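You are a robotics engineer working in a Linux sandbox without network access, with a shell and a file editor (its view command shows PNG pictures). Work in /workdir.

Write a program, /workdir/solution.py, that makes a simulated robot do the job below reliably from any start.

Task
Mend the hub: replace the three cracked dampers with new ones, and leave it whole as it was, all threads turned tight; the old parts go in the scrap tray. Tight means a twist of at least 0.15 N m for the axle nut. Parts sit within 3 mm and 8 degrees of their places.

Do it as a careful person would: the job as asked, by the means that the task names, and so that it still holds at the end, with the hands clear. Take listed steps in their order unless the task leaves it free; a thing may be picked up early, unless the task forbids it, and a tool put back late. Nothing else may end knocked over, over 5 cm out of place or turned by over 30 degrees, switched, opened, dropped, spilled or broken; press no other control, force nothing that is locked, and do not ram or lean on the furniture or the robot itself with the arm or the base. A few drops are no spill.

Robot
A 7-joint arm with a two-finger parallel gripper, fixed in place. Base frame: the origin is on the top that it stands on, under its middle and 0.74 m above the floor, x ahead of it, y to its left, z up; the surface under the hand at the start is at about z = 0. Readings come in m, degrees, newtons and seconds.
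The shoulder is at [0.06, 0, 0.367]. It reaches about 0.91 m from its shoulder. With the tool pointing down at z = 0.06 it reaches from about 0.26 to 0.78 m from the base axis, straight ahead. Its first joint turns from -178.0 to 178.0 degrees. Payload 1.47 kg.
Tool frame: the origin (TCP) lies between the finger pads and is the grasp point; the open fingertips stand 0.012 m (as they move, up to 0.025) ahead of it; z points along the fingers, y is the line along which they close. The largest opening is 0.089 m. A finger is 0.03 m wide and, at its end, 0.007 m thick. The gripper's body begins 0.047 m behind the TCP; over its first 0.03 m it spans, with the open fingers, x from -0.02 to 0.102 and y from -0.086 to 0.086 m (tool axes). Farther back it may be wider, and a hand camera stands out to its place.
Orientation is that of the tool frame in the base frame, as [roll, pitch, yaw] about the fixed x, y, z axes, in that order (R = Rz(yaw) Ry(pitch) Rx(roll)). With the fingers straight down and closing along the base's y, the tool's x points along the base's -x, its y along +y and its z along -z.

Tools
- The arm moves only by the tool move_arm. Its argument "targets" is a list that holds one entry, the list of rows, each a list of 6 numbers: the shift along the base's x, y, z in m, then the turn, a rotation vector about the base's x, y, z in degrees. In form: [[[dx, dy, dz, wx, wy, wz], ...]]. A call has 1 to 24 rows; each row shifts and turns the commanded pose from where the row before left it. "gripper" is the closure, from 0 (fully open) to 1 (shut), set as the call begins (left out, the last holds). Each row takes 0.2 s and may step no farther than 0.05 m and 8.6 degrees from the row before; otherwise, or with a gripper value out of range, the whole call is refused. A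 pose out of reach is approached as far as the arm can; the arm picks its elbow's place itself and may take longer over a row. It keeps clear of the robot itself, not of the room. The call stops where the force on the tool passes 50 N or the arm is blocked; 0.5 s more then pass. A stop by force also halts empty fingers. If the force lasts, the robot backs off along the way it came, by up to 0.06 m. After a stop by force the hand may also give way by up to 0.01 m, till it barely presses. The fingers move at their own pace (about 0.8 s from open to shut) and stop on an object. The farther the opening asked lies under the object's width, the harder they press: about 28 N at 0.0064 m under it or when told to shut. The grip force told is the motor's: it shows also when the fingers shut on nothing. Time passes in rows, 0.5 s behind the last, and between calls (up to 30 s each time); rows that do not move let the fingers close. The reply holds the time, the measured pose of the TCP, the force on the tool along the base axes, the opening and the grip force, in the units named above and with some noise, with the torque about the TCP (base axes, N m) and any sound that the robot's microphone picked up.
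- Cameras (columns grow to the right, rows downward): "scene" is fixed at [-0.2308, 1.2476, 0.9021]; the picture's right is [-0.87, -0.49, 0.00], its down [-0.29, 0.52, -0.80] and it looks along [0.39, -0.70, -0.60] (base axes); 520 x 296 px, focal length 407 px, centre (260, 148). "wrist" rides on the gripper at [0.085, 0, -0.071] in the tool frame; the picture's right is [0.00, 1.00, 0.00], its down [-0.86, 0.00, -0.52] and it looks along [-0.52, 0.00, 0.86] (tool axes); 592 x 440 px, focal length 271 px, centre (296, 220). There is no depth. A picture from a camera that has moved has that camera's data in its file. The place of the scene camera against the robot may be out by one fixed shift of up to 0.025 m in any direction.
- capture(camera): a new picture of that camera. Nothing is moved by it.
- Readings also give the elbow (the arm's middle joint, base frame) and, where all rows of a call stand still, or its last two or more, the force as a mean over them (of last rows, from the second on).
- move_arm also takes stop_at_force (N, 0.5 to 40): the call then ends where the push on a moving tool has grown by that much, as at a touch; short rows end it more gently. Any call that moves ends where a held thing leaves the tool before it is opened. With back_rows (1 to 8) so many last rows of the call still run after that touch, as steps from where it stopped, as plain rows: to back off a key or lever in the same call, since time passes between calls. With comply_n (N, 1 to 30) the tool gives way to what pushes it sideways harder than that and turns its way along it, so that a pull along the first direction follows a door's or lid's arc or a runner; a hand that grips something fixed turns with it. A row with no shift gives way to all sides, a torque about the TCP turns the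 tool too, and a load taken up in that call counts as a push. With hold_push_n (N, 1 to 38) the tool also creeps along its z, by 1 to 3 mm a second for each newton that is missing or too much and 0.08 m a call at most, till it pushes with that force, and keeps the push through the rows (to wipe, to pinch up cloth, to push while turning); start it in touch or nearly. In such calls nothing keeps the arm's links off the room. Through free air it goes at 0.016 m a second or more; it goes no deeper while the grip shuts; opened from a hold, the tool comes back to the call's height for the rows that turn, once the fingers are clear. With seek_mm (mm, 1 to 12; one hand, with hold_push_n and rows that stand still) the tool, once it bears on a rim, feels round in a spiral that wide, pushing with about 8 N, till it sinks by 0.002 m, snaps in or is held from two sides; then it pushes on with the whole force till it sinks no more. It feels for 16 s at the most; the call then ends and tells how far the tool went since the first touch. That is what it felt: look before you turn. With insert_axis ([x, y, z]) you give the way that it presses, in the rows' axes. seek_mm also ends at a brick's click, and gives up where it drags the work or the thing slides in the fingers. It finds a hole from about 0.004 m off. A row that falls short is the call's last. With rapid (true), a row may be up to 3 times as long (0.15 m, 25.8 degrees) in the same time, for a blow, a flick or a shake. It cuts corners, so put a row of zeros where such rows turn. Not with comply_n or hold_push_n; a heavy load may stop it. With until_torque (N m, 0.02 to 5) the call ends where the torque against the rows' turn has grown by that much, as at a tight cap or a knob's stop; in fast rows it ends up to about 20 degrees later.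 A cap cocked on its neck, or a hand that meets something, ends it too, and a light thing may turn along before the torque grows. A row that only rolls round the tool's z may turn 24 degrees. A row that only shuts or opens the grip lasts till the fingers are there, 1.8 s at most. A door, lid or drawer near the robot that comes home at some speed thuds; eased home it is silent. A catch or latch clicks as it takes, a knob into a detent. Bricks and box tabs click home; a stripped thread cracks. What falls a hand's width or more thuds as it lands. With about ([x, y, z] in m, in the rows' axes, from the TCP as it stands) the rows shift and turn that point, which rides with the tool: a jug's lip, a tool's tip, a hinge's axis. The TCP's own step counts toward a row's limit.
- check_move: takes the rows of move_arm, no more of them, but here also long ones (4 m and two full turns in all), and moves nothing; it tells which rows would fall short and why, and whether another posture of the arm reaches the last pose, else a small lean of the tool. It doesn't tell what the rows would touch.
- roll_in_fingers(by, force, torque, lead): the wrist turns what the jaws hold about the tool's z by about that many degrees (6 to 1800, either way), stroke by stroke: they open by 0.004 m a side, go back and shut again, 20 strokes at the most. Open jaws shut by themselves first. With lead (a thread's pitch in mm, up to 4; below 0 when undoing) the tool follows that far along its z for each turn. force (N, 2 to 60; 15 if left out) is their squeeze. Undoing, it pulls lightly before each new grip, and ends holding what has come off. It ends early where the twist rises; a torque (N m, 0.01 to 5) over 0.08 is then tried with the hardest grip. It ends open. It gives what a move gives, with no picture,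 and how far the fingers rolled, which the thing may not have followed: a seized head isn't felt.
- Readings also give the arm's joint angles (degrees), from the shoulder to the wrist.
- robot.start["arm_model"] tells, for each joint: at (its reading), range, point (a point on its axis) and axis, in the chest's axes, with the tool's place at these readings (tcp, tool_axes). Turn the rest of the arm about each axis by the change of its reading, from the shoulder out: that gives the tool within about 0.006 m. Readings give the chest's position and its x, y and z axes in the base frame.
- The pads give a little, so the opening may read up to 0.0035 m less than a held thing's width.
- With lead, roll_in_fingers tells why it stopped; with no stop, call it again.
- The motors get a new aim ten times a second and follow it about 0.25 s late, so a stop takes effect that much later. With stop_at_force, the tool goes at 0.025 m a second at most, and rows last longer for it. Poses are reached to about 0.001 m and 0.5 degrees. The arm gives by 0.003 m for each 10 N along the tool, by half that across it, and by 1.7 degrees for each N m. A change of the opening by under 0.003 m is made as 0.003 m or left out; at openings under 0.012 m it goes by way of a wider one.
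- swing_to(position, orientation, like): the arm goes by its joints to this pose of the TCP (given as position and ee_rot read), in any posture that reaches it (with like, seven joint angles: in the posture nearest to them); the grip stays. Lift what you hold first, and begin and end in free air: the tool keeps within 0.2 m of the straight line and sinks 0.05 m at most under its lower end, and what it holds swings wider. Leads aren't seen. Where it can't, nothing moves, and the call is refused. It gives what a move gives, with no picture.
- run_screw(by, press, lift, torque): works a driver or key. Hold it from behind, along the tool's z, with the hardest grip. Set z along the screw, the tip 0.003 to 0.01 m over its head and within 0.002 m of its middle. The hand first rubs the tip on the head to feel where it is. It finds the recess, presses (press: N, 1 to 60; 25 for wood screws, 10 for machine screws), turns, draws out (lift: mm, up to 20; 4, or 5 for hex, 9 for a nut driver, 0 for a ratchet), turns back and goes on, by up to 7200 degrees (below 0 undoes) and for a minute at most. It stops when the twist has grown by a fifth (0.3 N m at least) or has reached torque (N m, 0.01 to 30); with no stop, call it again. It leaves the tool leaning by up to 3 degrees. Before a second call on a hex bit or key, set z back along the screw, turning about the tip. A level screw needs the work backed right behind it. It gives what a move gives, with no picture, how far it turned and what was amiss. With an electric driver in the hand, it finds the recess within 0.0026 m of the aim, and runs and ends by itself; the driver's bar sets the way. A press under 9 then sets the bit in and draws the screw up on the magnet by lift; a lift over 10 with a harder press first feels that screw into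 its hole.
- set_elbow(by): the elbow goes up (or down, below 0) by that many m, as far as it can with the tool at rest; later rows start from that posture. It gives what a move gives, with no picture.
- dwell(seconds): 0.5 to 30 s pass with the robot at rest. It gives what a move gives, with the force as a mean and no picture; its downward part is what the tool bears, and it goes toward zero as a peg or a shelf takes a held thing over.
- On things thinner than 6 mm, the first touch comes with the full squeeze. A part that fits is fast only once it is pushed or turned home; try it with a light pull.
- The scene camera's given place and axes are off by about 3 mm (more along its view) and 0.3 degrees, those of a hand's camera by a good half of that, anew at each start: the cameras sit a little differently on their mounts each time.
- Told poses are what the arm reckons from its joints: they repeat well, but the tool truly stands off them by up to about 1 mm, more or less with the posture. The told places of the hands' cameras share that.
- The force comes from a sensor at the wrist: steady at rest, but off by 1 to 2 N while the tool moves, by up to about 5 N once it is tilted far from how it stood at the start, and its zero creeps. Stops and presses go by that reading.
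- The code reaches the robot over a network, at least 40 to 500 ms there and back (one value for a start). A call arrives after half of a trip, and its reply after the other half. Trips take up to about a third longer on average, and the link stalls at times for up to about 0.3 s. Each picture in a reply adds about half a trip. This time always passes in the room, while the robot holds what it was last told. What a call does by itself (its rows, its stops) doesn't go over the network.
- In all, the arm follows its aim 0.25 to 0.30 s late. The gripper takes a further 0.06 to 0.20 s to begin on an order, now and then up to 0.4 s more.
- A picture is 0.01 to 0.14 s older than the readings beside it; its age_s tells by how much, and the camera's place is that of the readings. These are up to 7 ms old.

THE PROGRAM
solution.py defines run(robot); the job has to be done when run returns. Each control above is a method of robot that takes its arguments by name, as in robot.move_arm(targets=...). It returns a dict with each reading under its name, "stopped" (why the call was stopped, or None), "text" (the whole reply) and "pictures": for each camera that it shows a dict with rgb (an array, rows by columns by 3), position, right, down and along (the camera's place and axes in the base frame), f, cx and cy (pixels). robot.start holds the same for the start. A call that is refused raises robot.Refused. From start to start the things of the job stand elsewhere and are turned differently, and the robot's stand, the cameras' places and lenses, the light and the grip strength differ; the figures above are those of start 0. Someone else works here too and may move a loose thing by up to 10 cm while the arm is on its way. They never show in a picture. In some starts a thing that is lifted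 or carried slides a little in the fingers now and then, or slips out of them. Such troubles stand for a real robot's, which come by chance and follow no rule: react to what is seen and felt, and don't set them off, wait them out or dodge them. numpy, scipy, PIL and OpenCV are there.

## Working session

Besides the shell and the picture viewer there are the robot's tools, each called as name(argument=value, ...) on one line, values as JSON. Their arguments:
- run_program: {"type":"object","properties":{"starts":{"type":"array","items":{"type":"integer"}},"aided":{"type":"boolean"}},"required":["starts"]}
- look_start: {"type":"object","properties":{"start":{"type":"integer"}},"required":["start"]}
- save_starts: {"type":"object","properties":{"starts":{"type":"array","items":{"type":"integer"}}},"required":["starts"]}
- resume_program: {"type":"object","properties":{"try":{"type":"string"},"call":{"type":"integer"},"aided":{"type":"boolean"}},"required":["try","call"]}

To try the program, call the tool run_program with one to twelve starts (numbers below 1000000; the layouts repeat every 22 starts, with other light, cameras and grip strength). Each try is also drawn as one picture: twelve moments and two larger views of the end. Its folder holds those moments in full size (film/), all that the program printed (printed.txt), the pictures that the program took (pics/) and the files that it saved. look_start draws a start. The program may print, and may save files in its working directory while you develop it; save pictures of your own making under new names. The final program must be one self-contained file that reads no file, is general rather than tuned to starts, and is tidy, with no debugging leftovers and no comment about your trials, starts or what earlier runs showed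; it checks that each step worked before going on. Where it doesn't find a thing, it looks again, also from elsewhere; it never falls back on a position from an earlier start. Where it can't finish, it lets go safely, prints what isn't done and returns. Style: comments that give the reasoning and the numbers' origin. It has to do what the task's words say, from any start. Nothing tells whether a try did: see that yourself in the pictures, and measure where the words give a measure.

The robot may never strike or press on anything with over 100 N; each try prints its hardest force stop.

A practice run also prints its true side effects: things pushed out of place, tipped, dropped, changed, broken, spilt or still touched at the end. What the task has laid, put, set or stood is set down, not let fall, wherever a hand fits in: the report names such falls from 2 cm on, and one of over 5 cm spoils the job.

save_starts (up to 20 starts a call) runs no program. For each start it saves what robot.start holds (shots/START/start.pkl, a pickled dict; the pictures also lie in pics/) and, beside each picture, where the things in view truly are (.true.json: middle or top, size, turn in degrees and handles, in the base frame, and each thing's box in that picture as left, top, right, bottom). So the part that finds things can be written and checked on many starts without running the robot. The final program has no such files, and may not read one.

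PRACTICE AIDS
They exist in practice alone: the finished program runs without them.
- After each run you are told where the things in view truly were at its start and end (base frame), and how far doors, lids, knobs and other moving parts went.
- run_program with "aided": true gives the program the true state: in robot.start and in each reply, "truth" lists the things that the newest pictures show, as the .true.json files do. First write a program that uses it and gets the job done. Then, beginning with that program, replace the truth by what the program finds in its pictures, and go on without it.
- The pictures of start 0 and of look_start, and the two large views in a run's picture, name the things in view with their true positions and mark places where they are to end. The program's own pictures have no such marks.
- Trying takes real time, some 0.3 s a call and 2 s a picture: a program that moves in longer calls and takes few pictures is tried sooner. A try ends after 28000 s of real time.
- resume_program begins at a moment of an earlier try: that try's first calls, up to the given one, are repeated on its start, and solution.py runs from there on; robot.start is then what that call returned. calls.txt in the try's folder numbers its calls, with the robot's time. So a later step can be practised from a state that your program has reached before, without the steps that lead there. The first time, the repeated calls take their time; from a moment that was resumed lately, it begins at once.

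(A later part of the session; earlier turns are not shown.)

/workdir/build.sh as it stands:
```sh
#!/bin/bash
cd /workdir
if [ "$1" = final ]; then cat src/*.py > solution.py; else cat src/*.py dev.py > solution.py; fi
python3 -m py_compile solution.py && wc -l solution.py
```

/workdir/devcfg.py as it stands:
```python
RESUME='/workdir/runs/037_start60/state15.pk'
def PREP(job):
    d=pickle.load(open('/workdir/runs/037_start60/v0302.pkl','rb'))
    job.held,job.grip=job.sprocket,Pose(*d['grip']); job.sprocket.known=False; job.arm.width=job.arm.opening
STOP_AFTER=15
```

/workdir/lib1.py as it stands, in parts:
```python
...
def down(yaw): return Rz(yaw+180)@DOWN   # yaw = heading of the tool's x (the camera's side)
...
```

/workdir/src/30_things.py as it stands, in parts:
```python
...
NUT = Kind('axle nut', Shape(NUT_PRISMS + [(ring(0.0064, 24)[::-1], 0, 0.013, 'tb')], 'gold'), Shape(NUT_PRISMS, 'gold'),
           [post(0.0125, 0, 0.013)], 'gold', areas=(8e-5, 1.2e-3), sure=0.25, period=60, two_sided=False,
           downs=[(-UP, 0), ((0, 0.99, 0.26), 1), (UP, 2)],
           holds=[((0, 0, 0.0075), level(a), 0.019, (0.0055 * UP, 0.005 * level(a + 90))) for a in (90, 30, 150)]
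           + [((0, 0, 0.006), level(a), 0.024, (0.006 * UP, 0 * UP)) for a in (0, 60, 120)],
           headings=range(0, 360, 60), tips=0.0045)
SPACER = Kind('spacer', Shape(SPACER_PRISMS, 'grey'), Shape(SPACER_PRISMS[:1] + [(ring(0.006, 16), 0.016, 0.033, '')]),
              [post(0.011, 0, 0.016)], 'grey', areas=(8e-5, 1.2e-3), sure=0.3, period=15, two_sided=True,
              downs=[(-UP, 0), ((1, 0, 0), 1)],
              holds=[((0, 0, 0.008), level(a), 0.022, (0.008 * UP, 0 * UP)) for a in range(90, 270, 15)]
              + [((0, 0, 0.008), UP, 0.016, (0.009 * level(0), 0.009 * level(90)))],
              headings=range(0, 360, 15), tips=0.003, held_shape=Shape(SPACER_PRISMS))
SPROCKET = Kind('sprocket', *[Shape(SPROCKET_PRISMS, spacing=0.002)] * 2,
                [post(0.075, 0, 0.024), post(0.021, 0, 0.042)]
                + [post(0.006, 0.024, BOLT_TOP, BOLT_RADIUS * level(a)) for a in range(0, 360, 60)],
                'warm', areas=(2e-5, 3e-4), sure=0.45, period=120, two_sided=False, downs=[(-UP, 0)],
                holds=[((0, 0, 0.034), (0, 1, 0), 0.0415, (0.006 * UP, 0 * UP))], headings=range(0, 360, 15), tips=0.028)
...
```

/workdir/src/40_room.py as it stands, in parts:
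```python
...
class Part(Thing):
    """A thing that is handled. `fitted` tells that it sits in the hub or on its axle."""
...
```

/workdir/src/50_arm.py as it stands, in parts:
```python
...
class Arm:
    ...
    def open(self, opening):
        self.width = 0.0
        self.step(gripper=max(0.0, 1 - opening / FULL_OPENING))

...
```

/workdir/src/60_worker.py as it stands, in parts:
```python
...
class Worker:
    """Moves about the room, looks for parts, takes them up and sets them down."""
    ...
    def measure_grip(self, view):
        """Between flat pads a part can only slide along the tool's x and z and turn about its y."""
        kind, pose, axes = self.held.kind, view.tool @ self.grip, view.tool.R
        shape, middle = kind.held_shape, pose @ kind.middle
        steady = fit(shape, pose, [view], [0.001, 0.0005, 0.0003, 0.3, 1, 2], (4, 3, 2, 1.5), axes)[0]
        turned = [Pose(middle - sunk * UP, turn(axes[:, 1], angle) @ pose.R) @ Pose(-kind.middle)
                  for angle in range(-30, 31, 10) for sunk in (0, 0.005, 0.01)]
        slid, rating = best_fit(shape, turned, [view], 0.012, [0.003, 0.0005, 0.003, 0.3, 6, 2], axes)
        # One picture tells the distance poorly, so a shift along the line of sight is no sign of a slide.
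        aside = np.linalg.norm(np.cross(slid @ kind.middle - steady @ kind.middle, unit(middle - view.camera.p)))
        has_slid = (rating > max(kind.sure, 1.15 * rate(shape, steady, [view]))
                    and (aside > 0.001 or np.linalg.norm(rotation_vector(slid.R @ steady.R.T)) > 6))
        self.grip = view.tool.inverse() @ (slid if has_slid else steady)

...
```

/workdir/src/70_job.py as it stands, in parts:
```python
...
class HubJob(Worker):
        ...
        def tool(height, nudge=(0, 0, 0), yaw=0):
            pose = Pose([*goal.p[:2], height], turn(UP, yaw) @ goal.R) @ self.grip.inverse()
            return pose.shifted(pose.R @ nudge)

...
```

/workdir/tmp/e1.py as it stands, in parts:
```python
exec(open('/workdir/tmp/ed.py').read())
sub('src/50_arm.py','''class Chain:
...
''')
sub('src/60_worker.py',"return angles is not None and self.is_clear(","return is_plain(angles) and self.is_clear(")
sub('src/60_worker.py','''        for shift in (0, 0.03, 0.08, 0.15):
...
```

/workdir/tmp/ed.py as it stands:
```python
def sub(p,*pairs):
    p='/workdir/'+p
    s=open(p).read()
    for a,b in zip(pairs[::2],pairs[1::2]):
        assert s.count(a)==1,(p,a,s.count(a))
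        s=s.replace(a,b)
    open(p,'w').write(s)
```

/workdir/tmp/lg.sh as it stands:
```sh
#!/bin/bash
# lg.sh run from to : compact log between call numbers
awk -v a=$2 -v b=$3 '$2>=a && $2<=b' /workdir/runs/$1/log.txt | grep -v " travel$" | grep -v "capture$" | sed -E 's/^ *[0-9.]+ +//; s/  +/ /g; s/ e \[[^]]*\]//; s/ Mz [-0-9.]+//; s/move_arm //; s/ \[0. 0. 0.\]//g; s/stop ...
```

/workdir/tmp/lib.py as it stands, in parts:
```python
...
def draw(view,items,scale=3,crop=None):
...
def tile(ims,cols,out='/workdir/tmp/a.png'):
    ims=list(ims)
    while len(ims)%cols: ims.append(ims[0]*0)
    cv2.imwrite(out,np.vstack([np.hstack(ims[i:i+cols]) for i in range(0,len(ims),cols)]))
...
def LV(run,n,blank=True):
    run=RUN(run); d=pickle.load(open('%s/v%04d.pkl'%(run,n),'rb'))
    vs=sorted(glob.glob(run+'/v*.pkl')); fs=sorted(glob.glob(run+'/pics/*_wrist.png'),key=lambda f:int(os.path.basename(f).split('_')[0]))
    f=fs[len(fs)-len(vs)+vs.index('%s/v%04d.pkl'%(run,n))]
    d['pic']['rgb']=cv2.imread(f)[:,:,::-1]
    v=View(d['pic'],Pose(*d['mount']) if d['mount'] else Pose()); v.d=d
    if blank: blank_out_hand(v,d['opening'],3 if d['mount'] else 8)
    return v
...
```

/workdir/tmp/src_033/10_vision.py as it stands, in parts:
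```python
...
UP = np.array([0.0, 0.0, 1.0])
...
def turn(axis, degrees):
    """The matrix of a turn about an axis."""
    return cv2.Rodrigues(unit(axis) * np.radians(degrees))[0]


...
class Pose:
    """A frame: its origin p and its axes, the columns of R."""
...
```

```bash
cd /workdir && tmp/lg.sh 037_start56 111 121 130 | uniq; tmp/lg.sh 036_start49 349 372 130 | grep -v "held_bottom\|best_fit" | uniq | head -50; python3 - <<'E'
exec(open('/workdir/tmp/lib.py').read())
ims=[]
for r,n,k in (('037_start56',115,SPACER),('036_start49',354,NUT)):
    v=LV(r,n); w=Worker.__new__(Worker); w.held=Part(k); w.grip=g=Pose(*v.d['grip']); w.measure_grip(v)
    ims+=[draw(v,[(k.held_shape,v.tool@p)],4,400) for p in (g,w.grip)]
tile(ims,4)
E
```

```text
111 measure_grip
111 best_fit (288.2 357.8 139.9 | y-11.6 t0.2) rating 0.67
111 = (-0.31 -0.15 27.65 | [-0.3 -1. 0.2]) rate 0.65 TRUTH d=[-0.3 0.6 0. ] yaw -102.0 tilt 0
111 set_down
112 . d=1x [ 0. 0. 10.] -> [289.4 358.3 178.8] F[0.1, -0.1, -0.6] w 0.0216 ff 27.8 
113 . swing_to dq=1 q=[80, 24, 2, 116, -1, 38, 1] -> [129.6 520.5 149.9] F[0.3, -0.3, -0.6] w 0.0216 ff 28.1 
114 . d=3x [ 0. 0. -62.4] -> [130.5 520.3 88. ] F[0.6, 0.3, -0.1] w 0.0216 ff 28.0 
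115 measure_grip
115 best_fit (130.2 521.2 58.9 | y7.1 t0.6) rating 0.50
115 = (1.15 0.12 28.94 | [-0.3 -1.4 0.1]) rate 0.50 TRUTH d=[0.3 1.3 1.9] yaw -84.0 tilt 2
116 . saf=4.0 d=10x [ 0. 0. -48.] -> [130.3 520. 39. ] F[0.4, -0.1, -0.5] w 0.0216 ff 27.4 
117 . saf=4.0 d=12x [ 0. 0. -24.] -> [130.3 520.5 30.8] F[0.5, -0.2, 0.1] w 0.0216 ff 28.0 stopped in row 6: TOUCH as was asked
117 held_bottom
117 = 1.8
117 let_go
118 . gripper=0.58 d=1x -> [130.3 520.4 30.8] F[0.53, -0.27, -0.01] w 0.0375 ff 0.1 
119 . d=4x [ 0.1 -1. 60. ] -> [130.5 518.4 90.5] F[0.4, -0.2, -0.6] w 0.0375 ff 0.0 
119 = 
119 confirm spacer
120 best_fit (129.8 521.3 0.0 | y6.2 t0.0) rating 0.58
120 = (129.8 521.3 0.0 | y6.2 t0.0) TRUTH d=[-0.2 0.3 0. ] yaw -84.0 tilt 0
120 #### STEP 7 take the sprocket off
120 put_aside sprocket
120 locate_part sprocket
120 pinch sprocket
120 choose_grasp sprocket 0
120 = (0.0 0.0 51.6 | y75.0 t180.0) w 0.042 open 0.058
121 . d=2x [ 0. 0. 79.2] -> [130.3 517.4 169.1] F[0.1, -0.3, -0.1] w 0.0375 ff 0.1 
349 = (204.7 489.4 0.0 | y134.1 t0.0) TRUTH d=[-0.3 0.4 -0.5] yaw 74.0 tilt 0
350 . saf=4.0 d=5x [ 0.2 0.4 -25. ] [0. 0. 0.1] -> [204.5 489. 64.6] F[0.7, 0.1, -0.1] w 0.0348 ff 0.1 
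351 . saf=4.0 d=9x [ 0. 0. -35.] -> [204.7 489.1 29.4] F[0.5, 0.0, 0.0] w 0.0348 ff 0.0 
352 . gripper=1.0 d=1x -> [204.6 489.1 29.3] F[0.47, 0.17, 0.03] w 0.0187 ff 27.5 
352 lift axle nut 0.035
353 . d=3x [ 0. 0. 35.] -> [204.8 488.8 64. ] F[0.3, 0.2, -0.4] w 0.0192 ff 19.2 
354 measure_grip
354 = (-2.42 0.09 37.31 | [-0.2 -5.7 1.4]) rate 0.74 TRUTH d=[-1. -1.5 -1.9] yaw 74.0 tilt 3
354 can_seat
354 = True
354 seat 0.131 0.125
355 . d=3x [ 0. 0. 85.5] -> [204.8 488.7 150.1] F[0.6, 0.3, -0.9] w 0.0192 ff 27.7 
356 . swing_to dq=0 q=[56, 30, 1, 98, 5, 55, -125] -> [363.6 487.3 193.3] F[0.4, 0.2, -0.5] w 0.0192 ff 27.8 
357 . d=1x [ 0. 0. -10.] -> [364.3 487.8 184. ] F[0.2, 0.1, -0.4] w 0.0192 ff 27.6 
358 measure_grip
358 = (-2.35 0.12 37.32 | [-0.3 -5.4 0.4]) rate 0.61 TRUTH d=[ 1.6 -0.5 -2.2] yaw 178.0 tilt 3
358 can_seat
358 = True
359 . saf=8.0 d=3x [ -0.1 0.1 -10. ] [-0.2 -0.3 -1. ] -> [363.8 487.5 173.1] F[0.2, 0.3, -0.2] w 0.0192 ff 28.3 
360 . saf=4.0 d=14x [ 0. 0. -28.] -> [365.2 488.1 156.7] F[3.1, 2.4, 0.2] w 0.0187 ff 28.4 stopped in row 10: TOUCH as was asked
360 = 119.2
360 = above goal 5.2
360 let_go
361 . gripper=0.61 d=1x -> [364.1 488.1 156.6] F[1.24, 0.7, 0.21] w 0.034 ff 0.2 
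362 . d=5x [ 5.7 0. 59.7] -> [369.8 488. 216.3] F[0.6, 0.0, -0.3] w 0.0345 ff 0.1 
362 = 
363 . swing_to dq=0 q=[60, 27, 0, 105, 0, 48, 62] -> [340.1 488.2 188.7] F[0.4, -0.1, 0.0] w 0.034 ff 0.0 
365 . swing_to dq=1 q=[57, 27, -1, 105, 1, 48, -62] -> [373.1 467.7 188.3] F[0.4, 0.0, -0.1] w 0.034 ff 0.1 
366 is_fitted axle nut
366 = True (362.8 487.9 120.4 | y-3.0 t0.0) TRUTH d=[-0.2 -0.1 -1.1] yaw 177.0 tilt 0
366 pinch axle nut 120.0
366 choose_grasp axle nut 120.0
366 = (0.0 0.0 29.5 | y180.0 t180.0) w 0.019 open 0.035
367 . swing_to dq=0 q=[57, 27, 1, 101, 0, 52, -119] -> [362.3 487.8 209.8] F[0.2, 0.0, -0.2] w 0.034 ff 0.0 
368 . gripper=0.61 d=1x -> [362.6 487.7 210. ] F[0.38, 0.0, -0.16] w 0.034 ff 0.1 
369 . saf=4.0 d=5x [ 0. 0. -25.] -> [362.3 487.3 184.7] F[0.3, -0.3, 0.0] w 0.034 ff 0.1 
370 . saf=4.0 d=9x [ 0. 0. -35.] -> [362.5 487.9 149.8] F[0.4, 0.0, -0.3] w 0.034 ff 0.0 
371 . gripper=1.0 d=1x -> [362.4 487.9 149.7] F[0.4, 0.15, -0.14] w 0.0187 ff 28.0 
372 . d=1x [ 0. 0. -1.] -> [362.4 487.9 149.6] F[-0.3, -1.1, 2.1] w 0.0187 ff 28.0 
```

View /workdir/tmp/a.png

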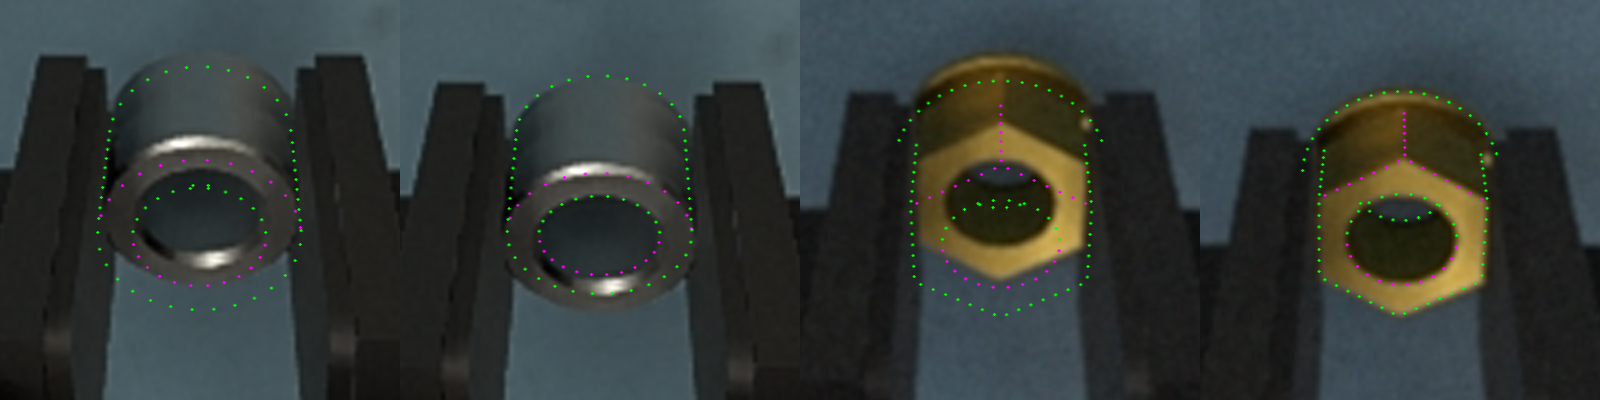

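```bash
cd /workdir && python3 - <<'E'
exec(open('/workdir/tmp/ed.py').read())
sub('src/60_worker.py', """        turned = [Pose(middle - sunk * UP, turn(axes[:, 1], angle) @ pose.R) @ Pose(-kind.middle)
                  for angle in range(-30, 31, 10) for sunk in (0, 0.005, 0.01)]
""", """        # Only the sprocket is so big that it also looks smaller when it has slid down.
        turned = [Pose(middle - sunk * UP, turn(axes[:, 1], angle) @ pose.R) @ Pose(-kind.middle)
                  for angle in range(-30, 31, 10) for sunk in ((0, 0.005, 0.01) if kind is SPROCKET else (0,))]
""")
E
./build.sh; echo "DROPS = {'axle nut':0.2,'spacer':0.1,'sprocket':0.15,'new damper':0.1,'cracked damper':0.04}" > devcfg.py
```

```text
2014 solution.py
```

run_program(starts=[66,1020,1024,1082,1050,1063,1084,1039,1001,1081], aided=true)

```text
start 66: the program ran to its end; ended at 114 s after 55 calls; force stops 0; side effects: none; picture: runs/046_start66/film.png
truly, at the start (base frame, m): rear hub middle [0.362, 0.386, 0.066], turned -66.0 degrees; rear sprocket middle [0.362, 0.386, 0.077], turned 24.0 degrees; spacer collar middle [0.362, 0.386, 0.106], turned -66.0 degrees; new damper middle [0.288, 0.71, 0.021], turned 57.0 degrees; new damper middle [0.337, 0.62, 0.021], turned 149.0 degrees; new damper middle [0.244, 0.52, 0.021], turned 171.0 degrees; axle nut middle [0.362, 0.386, 0.12], turned -66.0 degrees; hub scrap top [0.289, 0.18, 0.004], turned -94.0 degrees
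truly, at the end (base frame, m): new damper middle [0.288, 0.71, 0.021], turned 57.0 degrees; hub scrap top [0.289, 0.18, 0.004], turned -94.0 degrees
Traceback (most recent call last):
  File "solution.py", line 1941, in g
    r = f(self, *a, **k)
  File "solution.py", line 1525, in survey
    raise Mishap('the hub is not to be found')
<run_path>.Mishap: the hub is not to be found

During handling of the above exception, another exception occurred:

Traceback (most recent call last):
  File "solution.py", line 2006, in run
    trouble = job.persist(step)
  File "solution.py", line 1832, in persist
    step()
    ~~~~^^
  File "solution.py", line 1947, in g
    if sum('not to be found' in n for n in D['notes']) > 2: raise RuntimeError('lost for good')
                                                            ^^^^^^^^^^^^^^^^^^^^^^^^^^^^^^^^^^^
RuntimeError: lost for good

40s #19 survey: the hub is not to be found

start 1020: the program ran to its end; ended at 917 s after 499 calls; force stops 0; side effects: none; picture: runs/046_start1020/film.png
truly, at the start (base frame, m): rear hub middle [0.265, 0.447, 0.066], turned -95.0 degrees; rear sprocket middle [0.265, 0.447, 0.077], turned -5.0 degrees; spacer collar middle [0.265, 0.447, 0.106], turned -95.0 degrees; new damper middle [0.368, 0.719, 0.014], turned 112.0 degrees; new damper middle [0.213, 0.721, 0.021], turned -83.0 degrees; new damper middle [0.264, 0.655, 0.021], turned -33.0 degrees; axle nut middle [0.265, 0.447, 0.12], turned -95.0 degrees; hub scrap top [0.218, 0.261, 0.004], turned -89.0 degrees; scrap tray middle [0.218, 0.261, 0.018], turned -89.0 degrees
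truly, at the end (base frame, m): rear hub middle [0.265, 0.447, 0.066], turned -95.0 degrees; rear sprocket middle [0.266, 0.447, 0.077], turned 115.0 degrees; axle nut middle [0.265, 0.447, 0.12], turned 100.0 degrees; cracked damper middle [0.218, 0.322, 0.016], turned 79.0 degrees; cracked damper middle [0.24, 0.202, 0.016], turned 66.0 degrees; cracked damper middle [0.218, 0.277, 0.016], turned -120.0 degrees; hub scrap top [0.218, 0.261, 0.004], turned -89.0 degrees; scrap tray middle [0.218, 0.261, 0.018], turned -89.0 degrees; leaflet middle [0.465, 0.325, 0.133], turned -91.0 degrees; parts board middle [0.233, 0.649, 0.005], turned -88.0 degrees
MENDED
232s #110 lift: the part slipped; 553s #304 set_down: something is in the way of the new damper; 624s #347 seat: the part slipped; DROP spacer z146 r0

start 1024: the program ran to its end; ended at 1076 s after 730 calls; force stops 0; side effects: none; picture: runs/046_start1024/film.png
truly, at the start (base frame, m): rear hub middle [0.289, 0.358, 0.066], turned -102.0 degrees; rear sprocket middle [0.289, 0.358, 0.077], turned -12.0 degrees; spacer collar middle [0.289, 0.358, 0.106], turned -102.0 degrees; new damper middle [0.288, 0.697, 0.021], turned -41.0 degrees; new damper middle [0.319, 0.615, 0.021], turned -15.0 degrees; new damper middle [0.405, 0.557, 0.021], turned 57.0 degrees; axle nut middle [0.289, 0.358, 0.12], turned -102.0 degrees; hub scrap top [0.287, 0.155, 0.004], turned -87.0 degrees
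truly, at the end (base frame, m): rear hub middle [0.288, 0.351, 0.066], turned -105.0 degrees; rear sprocket middle [0.07, 0.64, 0.021], turned 14.0 degrees; spacer collar middle [0.16, 0.295, 0.008], turned -78.0 degrees; new damper middle [0.279, 0.387, 0.058], turned 103.0 degrees; new damper middle [0.324, 0.341, 0.058], turned -15.0 degrees; new damper middle [0.115, 0.371, 0.012], turned -98.0 degrees; axle nut middle [0.159, 0.446, 0.007], turned 17.0 degrees; cracked damper middle [0.286, 0.2, 0.016], turned 42.0 degrees; cracked damper middle [0.311, 0.098, 0.016], turned 66.0 degrees; cracked damper middle [0.268, 0.17, 0.016], turned -140.0 degrees; hub scrap top [0.287, 0.155, 0.004], turned -87.0 degrees; scrap tray middle [0.287, 0.155, 0.018], turned -87.0 degrees; parts board middle [0.3, 0.61, 0.005], turned -89.0 degrees; leaflet middle [0.567, 0.364, 0.133], turned -93.0 degrees
 the above exception, another exception occurred:

Traceback (most recent call last):
  File "solution.py", line 2006, in run
    trouble = job.persist(step)
  File "solution.py", line 1832, in persist
    step()
    ~~~~^^
  File "solution.py", line 1941, in g
    r = f(self, *a, **k)
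  File "solution.py", line 1728, in fit_part
    self.seat(goal, HUB_TOP if part in self.spares else AXLE_TOP, goal.p[2] + 0.0025)
    ~~~~~~~~~^^^^^^^^^^^^^^^^^^^^^^^^^^^^^^^^^^^^^^^^^^^^^^^^^^^^^^^^^^^^^^^^^^^^^^^^
  File "solution.py", line 1948, in g
    if len(D['notes']) > 4 and len({n.split(': ')[-1] for n in D['notes'][-5:]}) == 1 and 'get at' not in str(e) or time.time() - T0 > 2400: raise RuntimeError('stuck')
                                                                                                                                             ^^^^^^^^^^^^^^^^^^^^^^^^^^^
RuntimeError: stuck

26s #18 survey: the hub is not to be found; 494s #278 seat: the part slipped; 645s #376 seat: the new damper does not go in; DROP new damper z11 r175; 759s #462 seat: the new damper does not go in

start 1082: the program ran to its end; ended at 1017 s after 546 calls; force stops 1, the hardest at 50 N; side effects: none; picture: runs/046_start1082/film.png
truly, at the start (base frame, m): rear hub middle [0.561, 0.104, 0.066], turned -154.0 degrees; rear sprocket middle [0.561, 0.104, 0.077], turned -64.0 degrees; spacer collar middle [0.561, 0.104, 0.106], turned -154.0 degrees; new damper middle [0.783, 0.329, 0.021], turned -66.0 degrees; new damper middle [0.643, 0.259, 0.021], turned -167.0 degrees; new damper middle [0.707, 0.338, 0.021], turned 161.0 degrees; axle nut middle [0.561, 0.104, 0.12], turned -154.0 degrees; hub scrap top [0.378, -0.011, 0.004], turned -139.0 degrees; scrap tray middle [0.378, -0.011, 0.018], turned -139.0 degrees
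truly, at the end (base frame, m): rear hub middle [0.561, 0.104, 0.066], turned -154.0 degrees; rear sprocket middle [0.561, 0.104, 0.077], turned -66.0 degrees; cracked damper middle [0.389, 0.023, 0.016], turned 3.0 degrees; cracked damper middle [0.334, -0.05, 0.016], turned 5.0 degrees; cracked damper middle [0.425, 0.027, 0.016], turned -176.0 degrees; hub scrap top [0.378, -0.011, 0.004], turned -139.0 degrees; scrap tray middle [0.378, -0.011, 0.018], turned -139.0 degrees; leaflet middle [0.773, -0.036, 0.133], turned -137.0 degrees
MENDED
DROP axle nut z145 r137; DROP axle nut z101 r164; 630s #321 confirm: the new damper is not where it was; #450 REF; 852s #459 pinch: a place is out of reach; 860s #462 pinch: the arm was held up on its way

start 1050: the program ran to its end; ended at 1075 s after 596 calls; force stops 0; side effects: none; picture: runs/046_start1050/film.png
truly, at the start (base frame, m): rear hub middle [0.072, 0.534, 0.066], turned 16.0 degrees; rear sprocket middle [0.072, 0.534, 0.077], turned 106.0 degrees; spacer collar middle [0.072, 0.534, 0.106], turned 16.0 degrees; new damper middle [-0.077, 0.307, 0.021], turned 91.0 degrees; new damper middle [-0.003, 0.353, 0.021], turned -82.0 degrees; new damper middle [-0.029, 0.433, 0.021], turned -132.0 degrees; axle nut middle [0.072, 0.534, 0.12], turned 16.0 degrees; hub scrap top [0.255, 0.653, 0.004], turned 39.0 degrees; parts board middle [-0.053, 0.346, 0.005], turned 43.0 degrees
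truly, at the end (base frame, m): rear hub middle [0.072, 0.534, 0.066], turned 16.0 degrees; rear sprocket middle [0.072, 0.535, 0.077], turned 106.0 degrees; spacer collar middle [0.072, 0.534, 0.106], turned 10.0 degrees; axle nut middle [0.072, 0.534, 0.12], turned -116.0 degrees; cracked damper middle [0.305, 0.668, 0.016], turned 70.0 degrees; cracked damper middle [0.245, 0.645, 0.016], turned -122.0 degrees; cracked damper middle [0.208, 0.617, 0.016], turned -133.0 degrees; hub scrap top [0.256, 0.653, 0.004], turned 39.0 degrees; scrap tray middle [0.256, 0.653, 0.018], turned 39.0 degrees; leaflet middle [-0.074, 0.701, 0.133], turned 43.0 degrees
MENDED
345s #201 confirm: the new damper is not where it was; DROP new damper z128 r52; 475s #251 choose_grasp: the fingers cannot get at the new damper; 544s #279 pinch: the jaws missed the new damper; DROP new damper z62 r45; DROP new damper z79 r202; #447 REF

start 1063: the program ran to its end; ended at 740 s after 395 calls; force stops 0; side effects: none; picture: runs/046_start1063/film.png
truly, at the start (base frame, m): rear hub middle [0.396, -0.342, 0.066], turned 174.0 degrees; rear sprocket middle [0.396, -0.342, 0.077], turned -96.0 degrees; spacer collar middle [0.396, -0.342, 0.106], turned 174.0 degrees; new damper middle [0.516, -0.232, 0.021], turned -51.0 degrees; new damper middle [0.599, -0.321, 0.021], turned -19.0 degrees; new damper middle [0.699, -0.322, 0.021], turned 103.0 degrees; axle nut middle [0.396, -0.342, 0.12], turned 174.0 degrees; hub scrap top [0.165, -0.292, 0.004], turned -173.0 degrees; parts board middle [0.609, -0.304, 0.005], turned 179.0 degrees
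truly, at the end (base frame, m): rear hub middle [0.396, -0.342, 0.066], turned 174.0 degrees; rear sprocket middle [0.396, -0.343, 0.077], turned -96.0 degrees; spacer collar middle [0.396, -0.343, 0.106], turned 179.0 degrees; axle nut middle [0.396, -0.342, 0.12], turned 110.0 degrees; cracked damper middle [0.125, -0.339, 0.016], turned -79.0 degrees; cracked damper middle [0.121, -0.3, 0.016], turned -78.0 degrees; cracked damper middle [0.225, -0.286, 0.016], turned 150.0 degrees; hub scrap top [0.165, -0.292, 0.004], turned -173.0 degrees; scrap tray middle [0.165, -0.292, 0.018], turned -173.0 degrees; leaflet middle [0.47, -0.567, 0.133], turned 176.0 degrees
MENDED
DROP axle nut z144 r15

start 1084: the program ran to its end; ended at 762 s after 424 calls; force stops 0; side effects: none; picture: runs/046_start1084/film.png
truly, at the start (base frame, m): rear hub middle [0.398, -0.376, 0.066], turned 180.0 degrees; rear sprocket middle [0.398, -0.376, 0.077], turned -90.0 degrees; spacer collar middle [0.398, -0.376, 0.106], turned 180.0 degrees; new damper middle [0.57, -0.248, 0.021], turned -18.0 degrees; new damper middle [0.641, -0.26, 0.021], turned 26.0 degrees; new damper middle [0.499, -0.287, 0.021], turned 2.0 degrees; axle nut middle [0.398, -0.376, 0.12], turned 180.0 degrees; hub scrap top [0.183, -0.265, 0.004], turned 176.0 degrees
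truly, at the end (base frame, m): rear hub middle [0.398, -0.376, 0.066], turned 180.0 degrees; rear sprocket middle [0.398, -0.376, 0.077], turned -90.0 degrees; spacer collar middle [0.398, -0.376, 0.106], turned 162.0 degrees; axle nut middle [0.398, -0.376, 0.12], turned 46.0 degrees; cracked damper middle [0.168, -0.264, 0.016], turned -52.0 degrees; cracked damper middle [0.122, -0.259, 0.016], turned -31.0 degrees; cracked damper middle [0.243, -0.268, 0.016], turned 140.0 degrees; hub scrap top [0.183, -0.265, 0.004], turned 176.0 degrees; scrap tray middle [0.183, -0.265, 0.018], turned 176.0 degrees; leaflet middle [0.396, -0.572, 0.133], turned 179.0 degrees
MENDED
DROP spacer z148 r83

start 1039: the program ran to its end; ended at 1392 s after 675 calls; force stops 2, the hardest at 59 N; side effects: none; picture: runs/046_start1039/film.png
truly, at the start (base frame, m): rear hub middle [0.363, 0.488, 0.066], turned -69.0 degrees; rear sprocket middle [0.363, 0.488, 0.077], turned 21.0 degrees; spacer collar middle [0.363, 0.488, 0.106], turned -69.0 degrees; new damper middle [0.294, 0.785, 0.021], turned -105.0 degrees; new damper middle [0.331, 0.618, 0.021], turned 138.0 degrees; new damper middle [0.239, 0.707, 0.021], turned 155.0 degrees; axle nut middle [0.363, 0.488, 0.12], turned -69.0 degrees; hub scrap top [0.275, 0.258, 0.004], turned -89.0 degrees; scrap tray middle [0.275, 0.258, 0.018], turned -89.0 degrees; leaflet middle [0.575, 0.49, 0.133], turned -90.0 degrees
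truly, at the end (base frame, m): rear hub middle [0.363, 0.488, 0.066], turned -69.0 degrees; rear sprocket middle [0.363, 0.488, 0.077], turned 21.0 degrees; axle nut middle [0.363, 0.488, 0.12], turned -89.0 degrees; cracked damper middle [0.277, 0.199, 0.016], turned 58.0 degrees; cracked damper middle [0.276, 0.32, 0.016], turned 86.0 degrees; cracked damper middle [0.317, 0.214, 0.016], turned -140.0 degrees; hub scrap top [0.275, 0.258, 0.004], turned -89.0 degrees; scrap tray middle [0.275, 0.258, 0.018], turned -89.0 degrees; leaflet middle [0.575, 0.49, 0.133], turned -90.0 degrees
MENDED
DROP axle nut z156 r130; 270s #138 confirm: the spacer is not where it was; 372s #175 examine: the arm was held up on its way; DROP new damper z155 r16; #433 REF; 962s #490 pinch: the jaws missed the spacer; 1036s #521 examine: the arm was held up on its way; 1098s #540 pinch: the jaws missed the spacer; 1130s #560 choose_grasp: the fingers cannot get at the spacer

start 1001: the program ran to its end; ended at 57 s after 36 calls; force stops 0; side effects: none; picture: runs/046_start1001/film.png
truly, at the start (base frame, m): rear hub middle [0.26, 0.339, 0.066], turned -95.0 degrees; rear sprocket middle [0.26, 0.339, 0.077], turned -5.0 degrees; spacer collar middle [0.26, 0.339, 0.106], turned -95.0 degrees; new damper middle [0.243, 0.556, 0.021], turned 117.0 degrees; new damper middle [0.23, 0.627, 0.021], turned 53.0 degrees; new damper middle [0.296, 0.486, 0.021], turned -177.0 degrees; axle nut middle [0.26, 0.339, 0.12], turned -95.0 degrees; hub scrap top [0.209, 0.144, 0.004], turned -93.0 degrees
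truly, at the end (base frame, m): rear hub middle [0.26, 0.339, 0.066], turned -95.0 degrees; rear sprocket middle [0.26, 0.339, 0.077], turned -5.0 degrees; new damper middle [0.243, 0.556, 0.021], turned 117.0 degrees; new damper middle [0.23, 0.627, 0.021], turned 53.0 degrees; new damper middle [0.296, 0.486, 0.021], turned -177.0 degrees; axle nut middle [0.26, 0.339, 0.12], turned -95.0 degrees; hub scrap top [0.209, 0.144, 0.004], turned -93.0 degrees
Traceback (most recent call last):
  File "solution.py", line 1941, in g
    r = f(self, *a, **k)
  File "solution.py", line 1538, in survey
    raise Mishap('the tray, the board or the leaflet is not to be found')
<run_path>.Mishap: the tray, the board or the leaflet is not to be found

During handling of the above exception, another exception occurred:

Traceback (most recent call last):
  File "solution.py", line 2006, in run
    trouble = job.persist(step)
  File "solution.py", line 1832, in persist
    step()
    ~~~~^^
  File "solution.py", line 1947, in g
    if sum('not to be found' in n for n in D['notes']) > 2: raise RuntimeError('lost for good')
                                                            ^^^^^^^^^^^^^^^^^^^^^^^^^^^^^^^^^^^
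RuntimeError: lost for good

27s #18 survey: the hub is not to be found; 42s #30 survey: the tray, the board or the leaflet is not to be found

start 1081: the program ran to its end; ended at 833 s after 415 calls; force stops 0; side effects: none; picture: runs/046_start1081/film.png
truly, at the start (base frame, m): rear hub middle [0.209, -0.49, 0.066], turned 140.0 degrees; rear sprocket middle [0.209, -0.49, 0.077], turned -130.0 degrees; spacer collar middle [0.209, -0.49, 0.106], turned 140.0 degrees; new damper middle [0.358, -0.522, 0.021], turned -101.0 degrees; new damper middle [0.414, -0.622, 0.021], turned 140.0 degrees; new damper middle [0.317, -0.653, 0.021], turned 54.0 degrees; axle nut middle [0.209, -0.49, 0.12], turned 140.0 degrees; hub scrap top [0.081, -0.301, 0.004], turned 142.0 degrees; leaflet middle [-0.037, -0.587, 0.133], turned 130.0 degrees; scrap tray middle [0.081, -0.301, 0.018], turned 142.0 degrees
truly, at the end (base frame, m): rear hub middle [0.209, -0.49, 0.066], turned 140.0 degrees; rear sprocket middle [0.209, -0.491, 0.077], turned -130.0 degrees; spacer collar middle [0.209, -0.491, 0.106], turned 135.0 degrees; axle nut middle [0.209, -0.49, 0.12], turned 21.0 degrees; cracked damper middle [0.105, -0.298, 0.016], turned -79.0 degrees; cracked damper middle [0.129, -0.34, 0.016], turned -49.0 degrees; cracked damper middle [0.045, -0.275, 0.016], turned 87.0 degrees; hub scrap top [0.081, -0.302, 0.004], turned 142.0 degrees; scrap tray middle [0.081, -0.302, 0.018], turned 142.0 degrees; leaflet middle [-0.037, -0.587, 0.133], turned 130.0 degrees
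MENDED
DROP sprocket z41 r289; 438s #210 pinch: the jaws missed the new damper; DROP sprocket z143 r1
```

```bash
cd /workdir; wc -l src/*.py dev.py; cat devcfg.py; cat build.sh; cat tmp/lib.py; cat tmp/lg.sh tmp/ev.sh
```

```text
   236 src/10_vision.py
    51 src/20_fit.py
   370 src/30_things.py
   170 src/40_room.py
   187 src/50_arm.py
   455 src/60_worker.py
   388 src/70_job.py
   157 dev.py
  2014 total
DROPS = {'axle nut':0.2,'spacer':0.1,'sprocket':0.15,'new damper':0.1,'cracked damper':0.04}
#!/bin/bash
cd /workdir
if [ "$1" = final ]; then cat src/*.py > solution.py; else cat src/*.py dev.py > solution.py; fi
python3 -m py_compile solution.py && wc -l solution.py
import os; os.environ['OMP_NUM_THREADS']='1'
import glob,pickle,gzip,sys
for _f in sorted(glob.glob('/workdir/src/*.py')): exec(compile(open(_f).read(),_f,'exec'))
np.set_printoptions(suppress=True,linewidth=200)
def draw(view,items,scale=3,crop=None):
    im=cv2.resize(view.rgb[:,:,::-1],None,fx=scale,fy=scale,interpolation=cv2.INTER_CUBIC)
    al=[]
    for shape,pose in items:
        idx,o=shape.edges_seen(pose.inverse()@view.camera.p)
        px=(view.project(pose@shape.points[idx])+0.5)*scale-0.5; al.append(px)
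        for p,k in zip(px,o): cv2.circle(im,tuple(np.round(np.clip(p,-9999,9999)*16).astype(int).tolist()),14,(0,255,0) if k else (255,0,255),-1,cv2.LINE_AA,4)
    if crop:
        c=np.vstack(al).mean(0).astype(int); h=crop//2
        im=cv2.copyMakeBorder(im,h,h,h,h,0); c=np.clip(c,0,np.array(im.shape[1::-1])-crop); im=im[c[1]:c[1]+crop,c[0]:c[0]+crop]
    return im
def tile(ims,cols,out='/workdir/tmp/a.png'):
    ims=list(ims)
    while len(ims)%cols: ims.append(ims[0]*0)
    cv2.imwrite(out,np.vstack([np.hstack(ims[i:i+cols]) for i in range(0,len(ims),cols)]))
def RUN(r): return glob.glob('/workdir/runs/%s*'%r)[0] if not r.startswith('/') else r
def LV(run,n,blank=True):
    run=RUN(run); d=pickle.load(open('%s/v%04d.pkl'%(run,n),'rb'))
    vs=sorted(glob.glob(run+'/v*.pkl')); fs=sorted(glob.glob(run+'/pics/*_wrist.png'),key=lambda f:int(os.path.basename(f).split('_')[0]))
    f=fs[len(fs)-len(vs)+vs.index('%s/v%04d.pkl'%(run,n))]
    d['pic']['rgb']=cv2.imread(f)[:,:,::-1]
    v=View(d['pic'],Pose(*d['mount']) if d['mount'] else Pose()); v.d=d
    if blank: blank_out_hand(v,d['opening'],3 if d['mount'] else 8)
    return v
class Fake:
    class Refused(Exception): pass
    def __init__(s,start): s.start=start
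def JOB(run,i):
    st=pickle.load(gzip.open('%s/state%02d.pk'%(RUN(run),i))); job=HubJob(Fake(st['start']))
    if 'v2' not in st: st['things'].insert(1, st['things'].pop(4))
    for t,(p,R,known,fitted) in zip(job.room.things,st['things']):
        t.pose,t.known=Pose(p,R),known
        if fitted is not None: t.fitted=fitted
    job.mount=st['mount'] and Pose(*st['mount']); job.lowest=st['lowest']; room=job.room
    room.bare=np.unpackbits(st['bare'])[:room.bare.size].reshape(room.bare.shape)>0
    room.to_cloth,room.to_edge=st['to_cloth'].astype(float),st['to_edge'].astype(float)
    for k,h in zip(list(job.homes),st['homes']): job.homes[k]=Pose(*h)
    job.arm.note(st['reply'],Pose(*st['aim'])); return job
#!/bin/bash
# lg.sh run from to : compact log between call numbers
awk -v a=$2 -v b=$3 '$2>=a && $2<=b' /workdir/runs/$1/log.txt | grep -v " travel$" | grep -v "capture$" | sed -E 's/^ *[0-9.]+ +//; s/  +/ /g; s/ e \[[^]]*\]//; s/ Mz [-0-9.]+//; s/move_arm //; s/ \[0. 0. 0.\]//g; s/stop_at_force/saf/' | sed -E "s/ \{.position.*//; s/; the commanded.*//; s/ F \[([^]]*)\]/ F\[\1\]/" | cut -c1-${4:-170}
#!/bin/bash
# ev.sh run from to : only events
/workdir/tmp/lg.sh $1 $2 $3 ${4:-150} | grep -E "STEP|MISHAP|DROP|REFUSED|TRUTH|choose_grasp|= \(.*w 0|push_out|set_down|find |let_go|can_seat|= (True|False)$|above goal" | grep -v " choose_grasp"
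```

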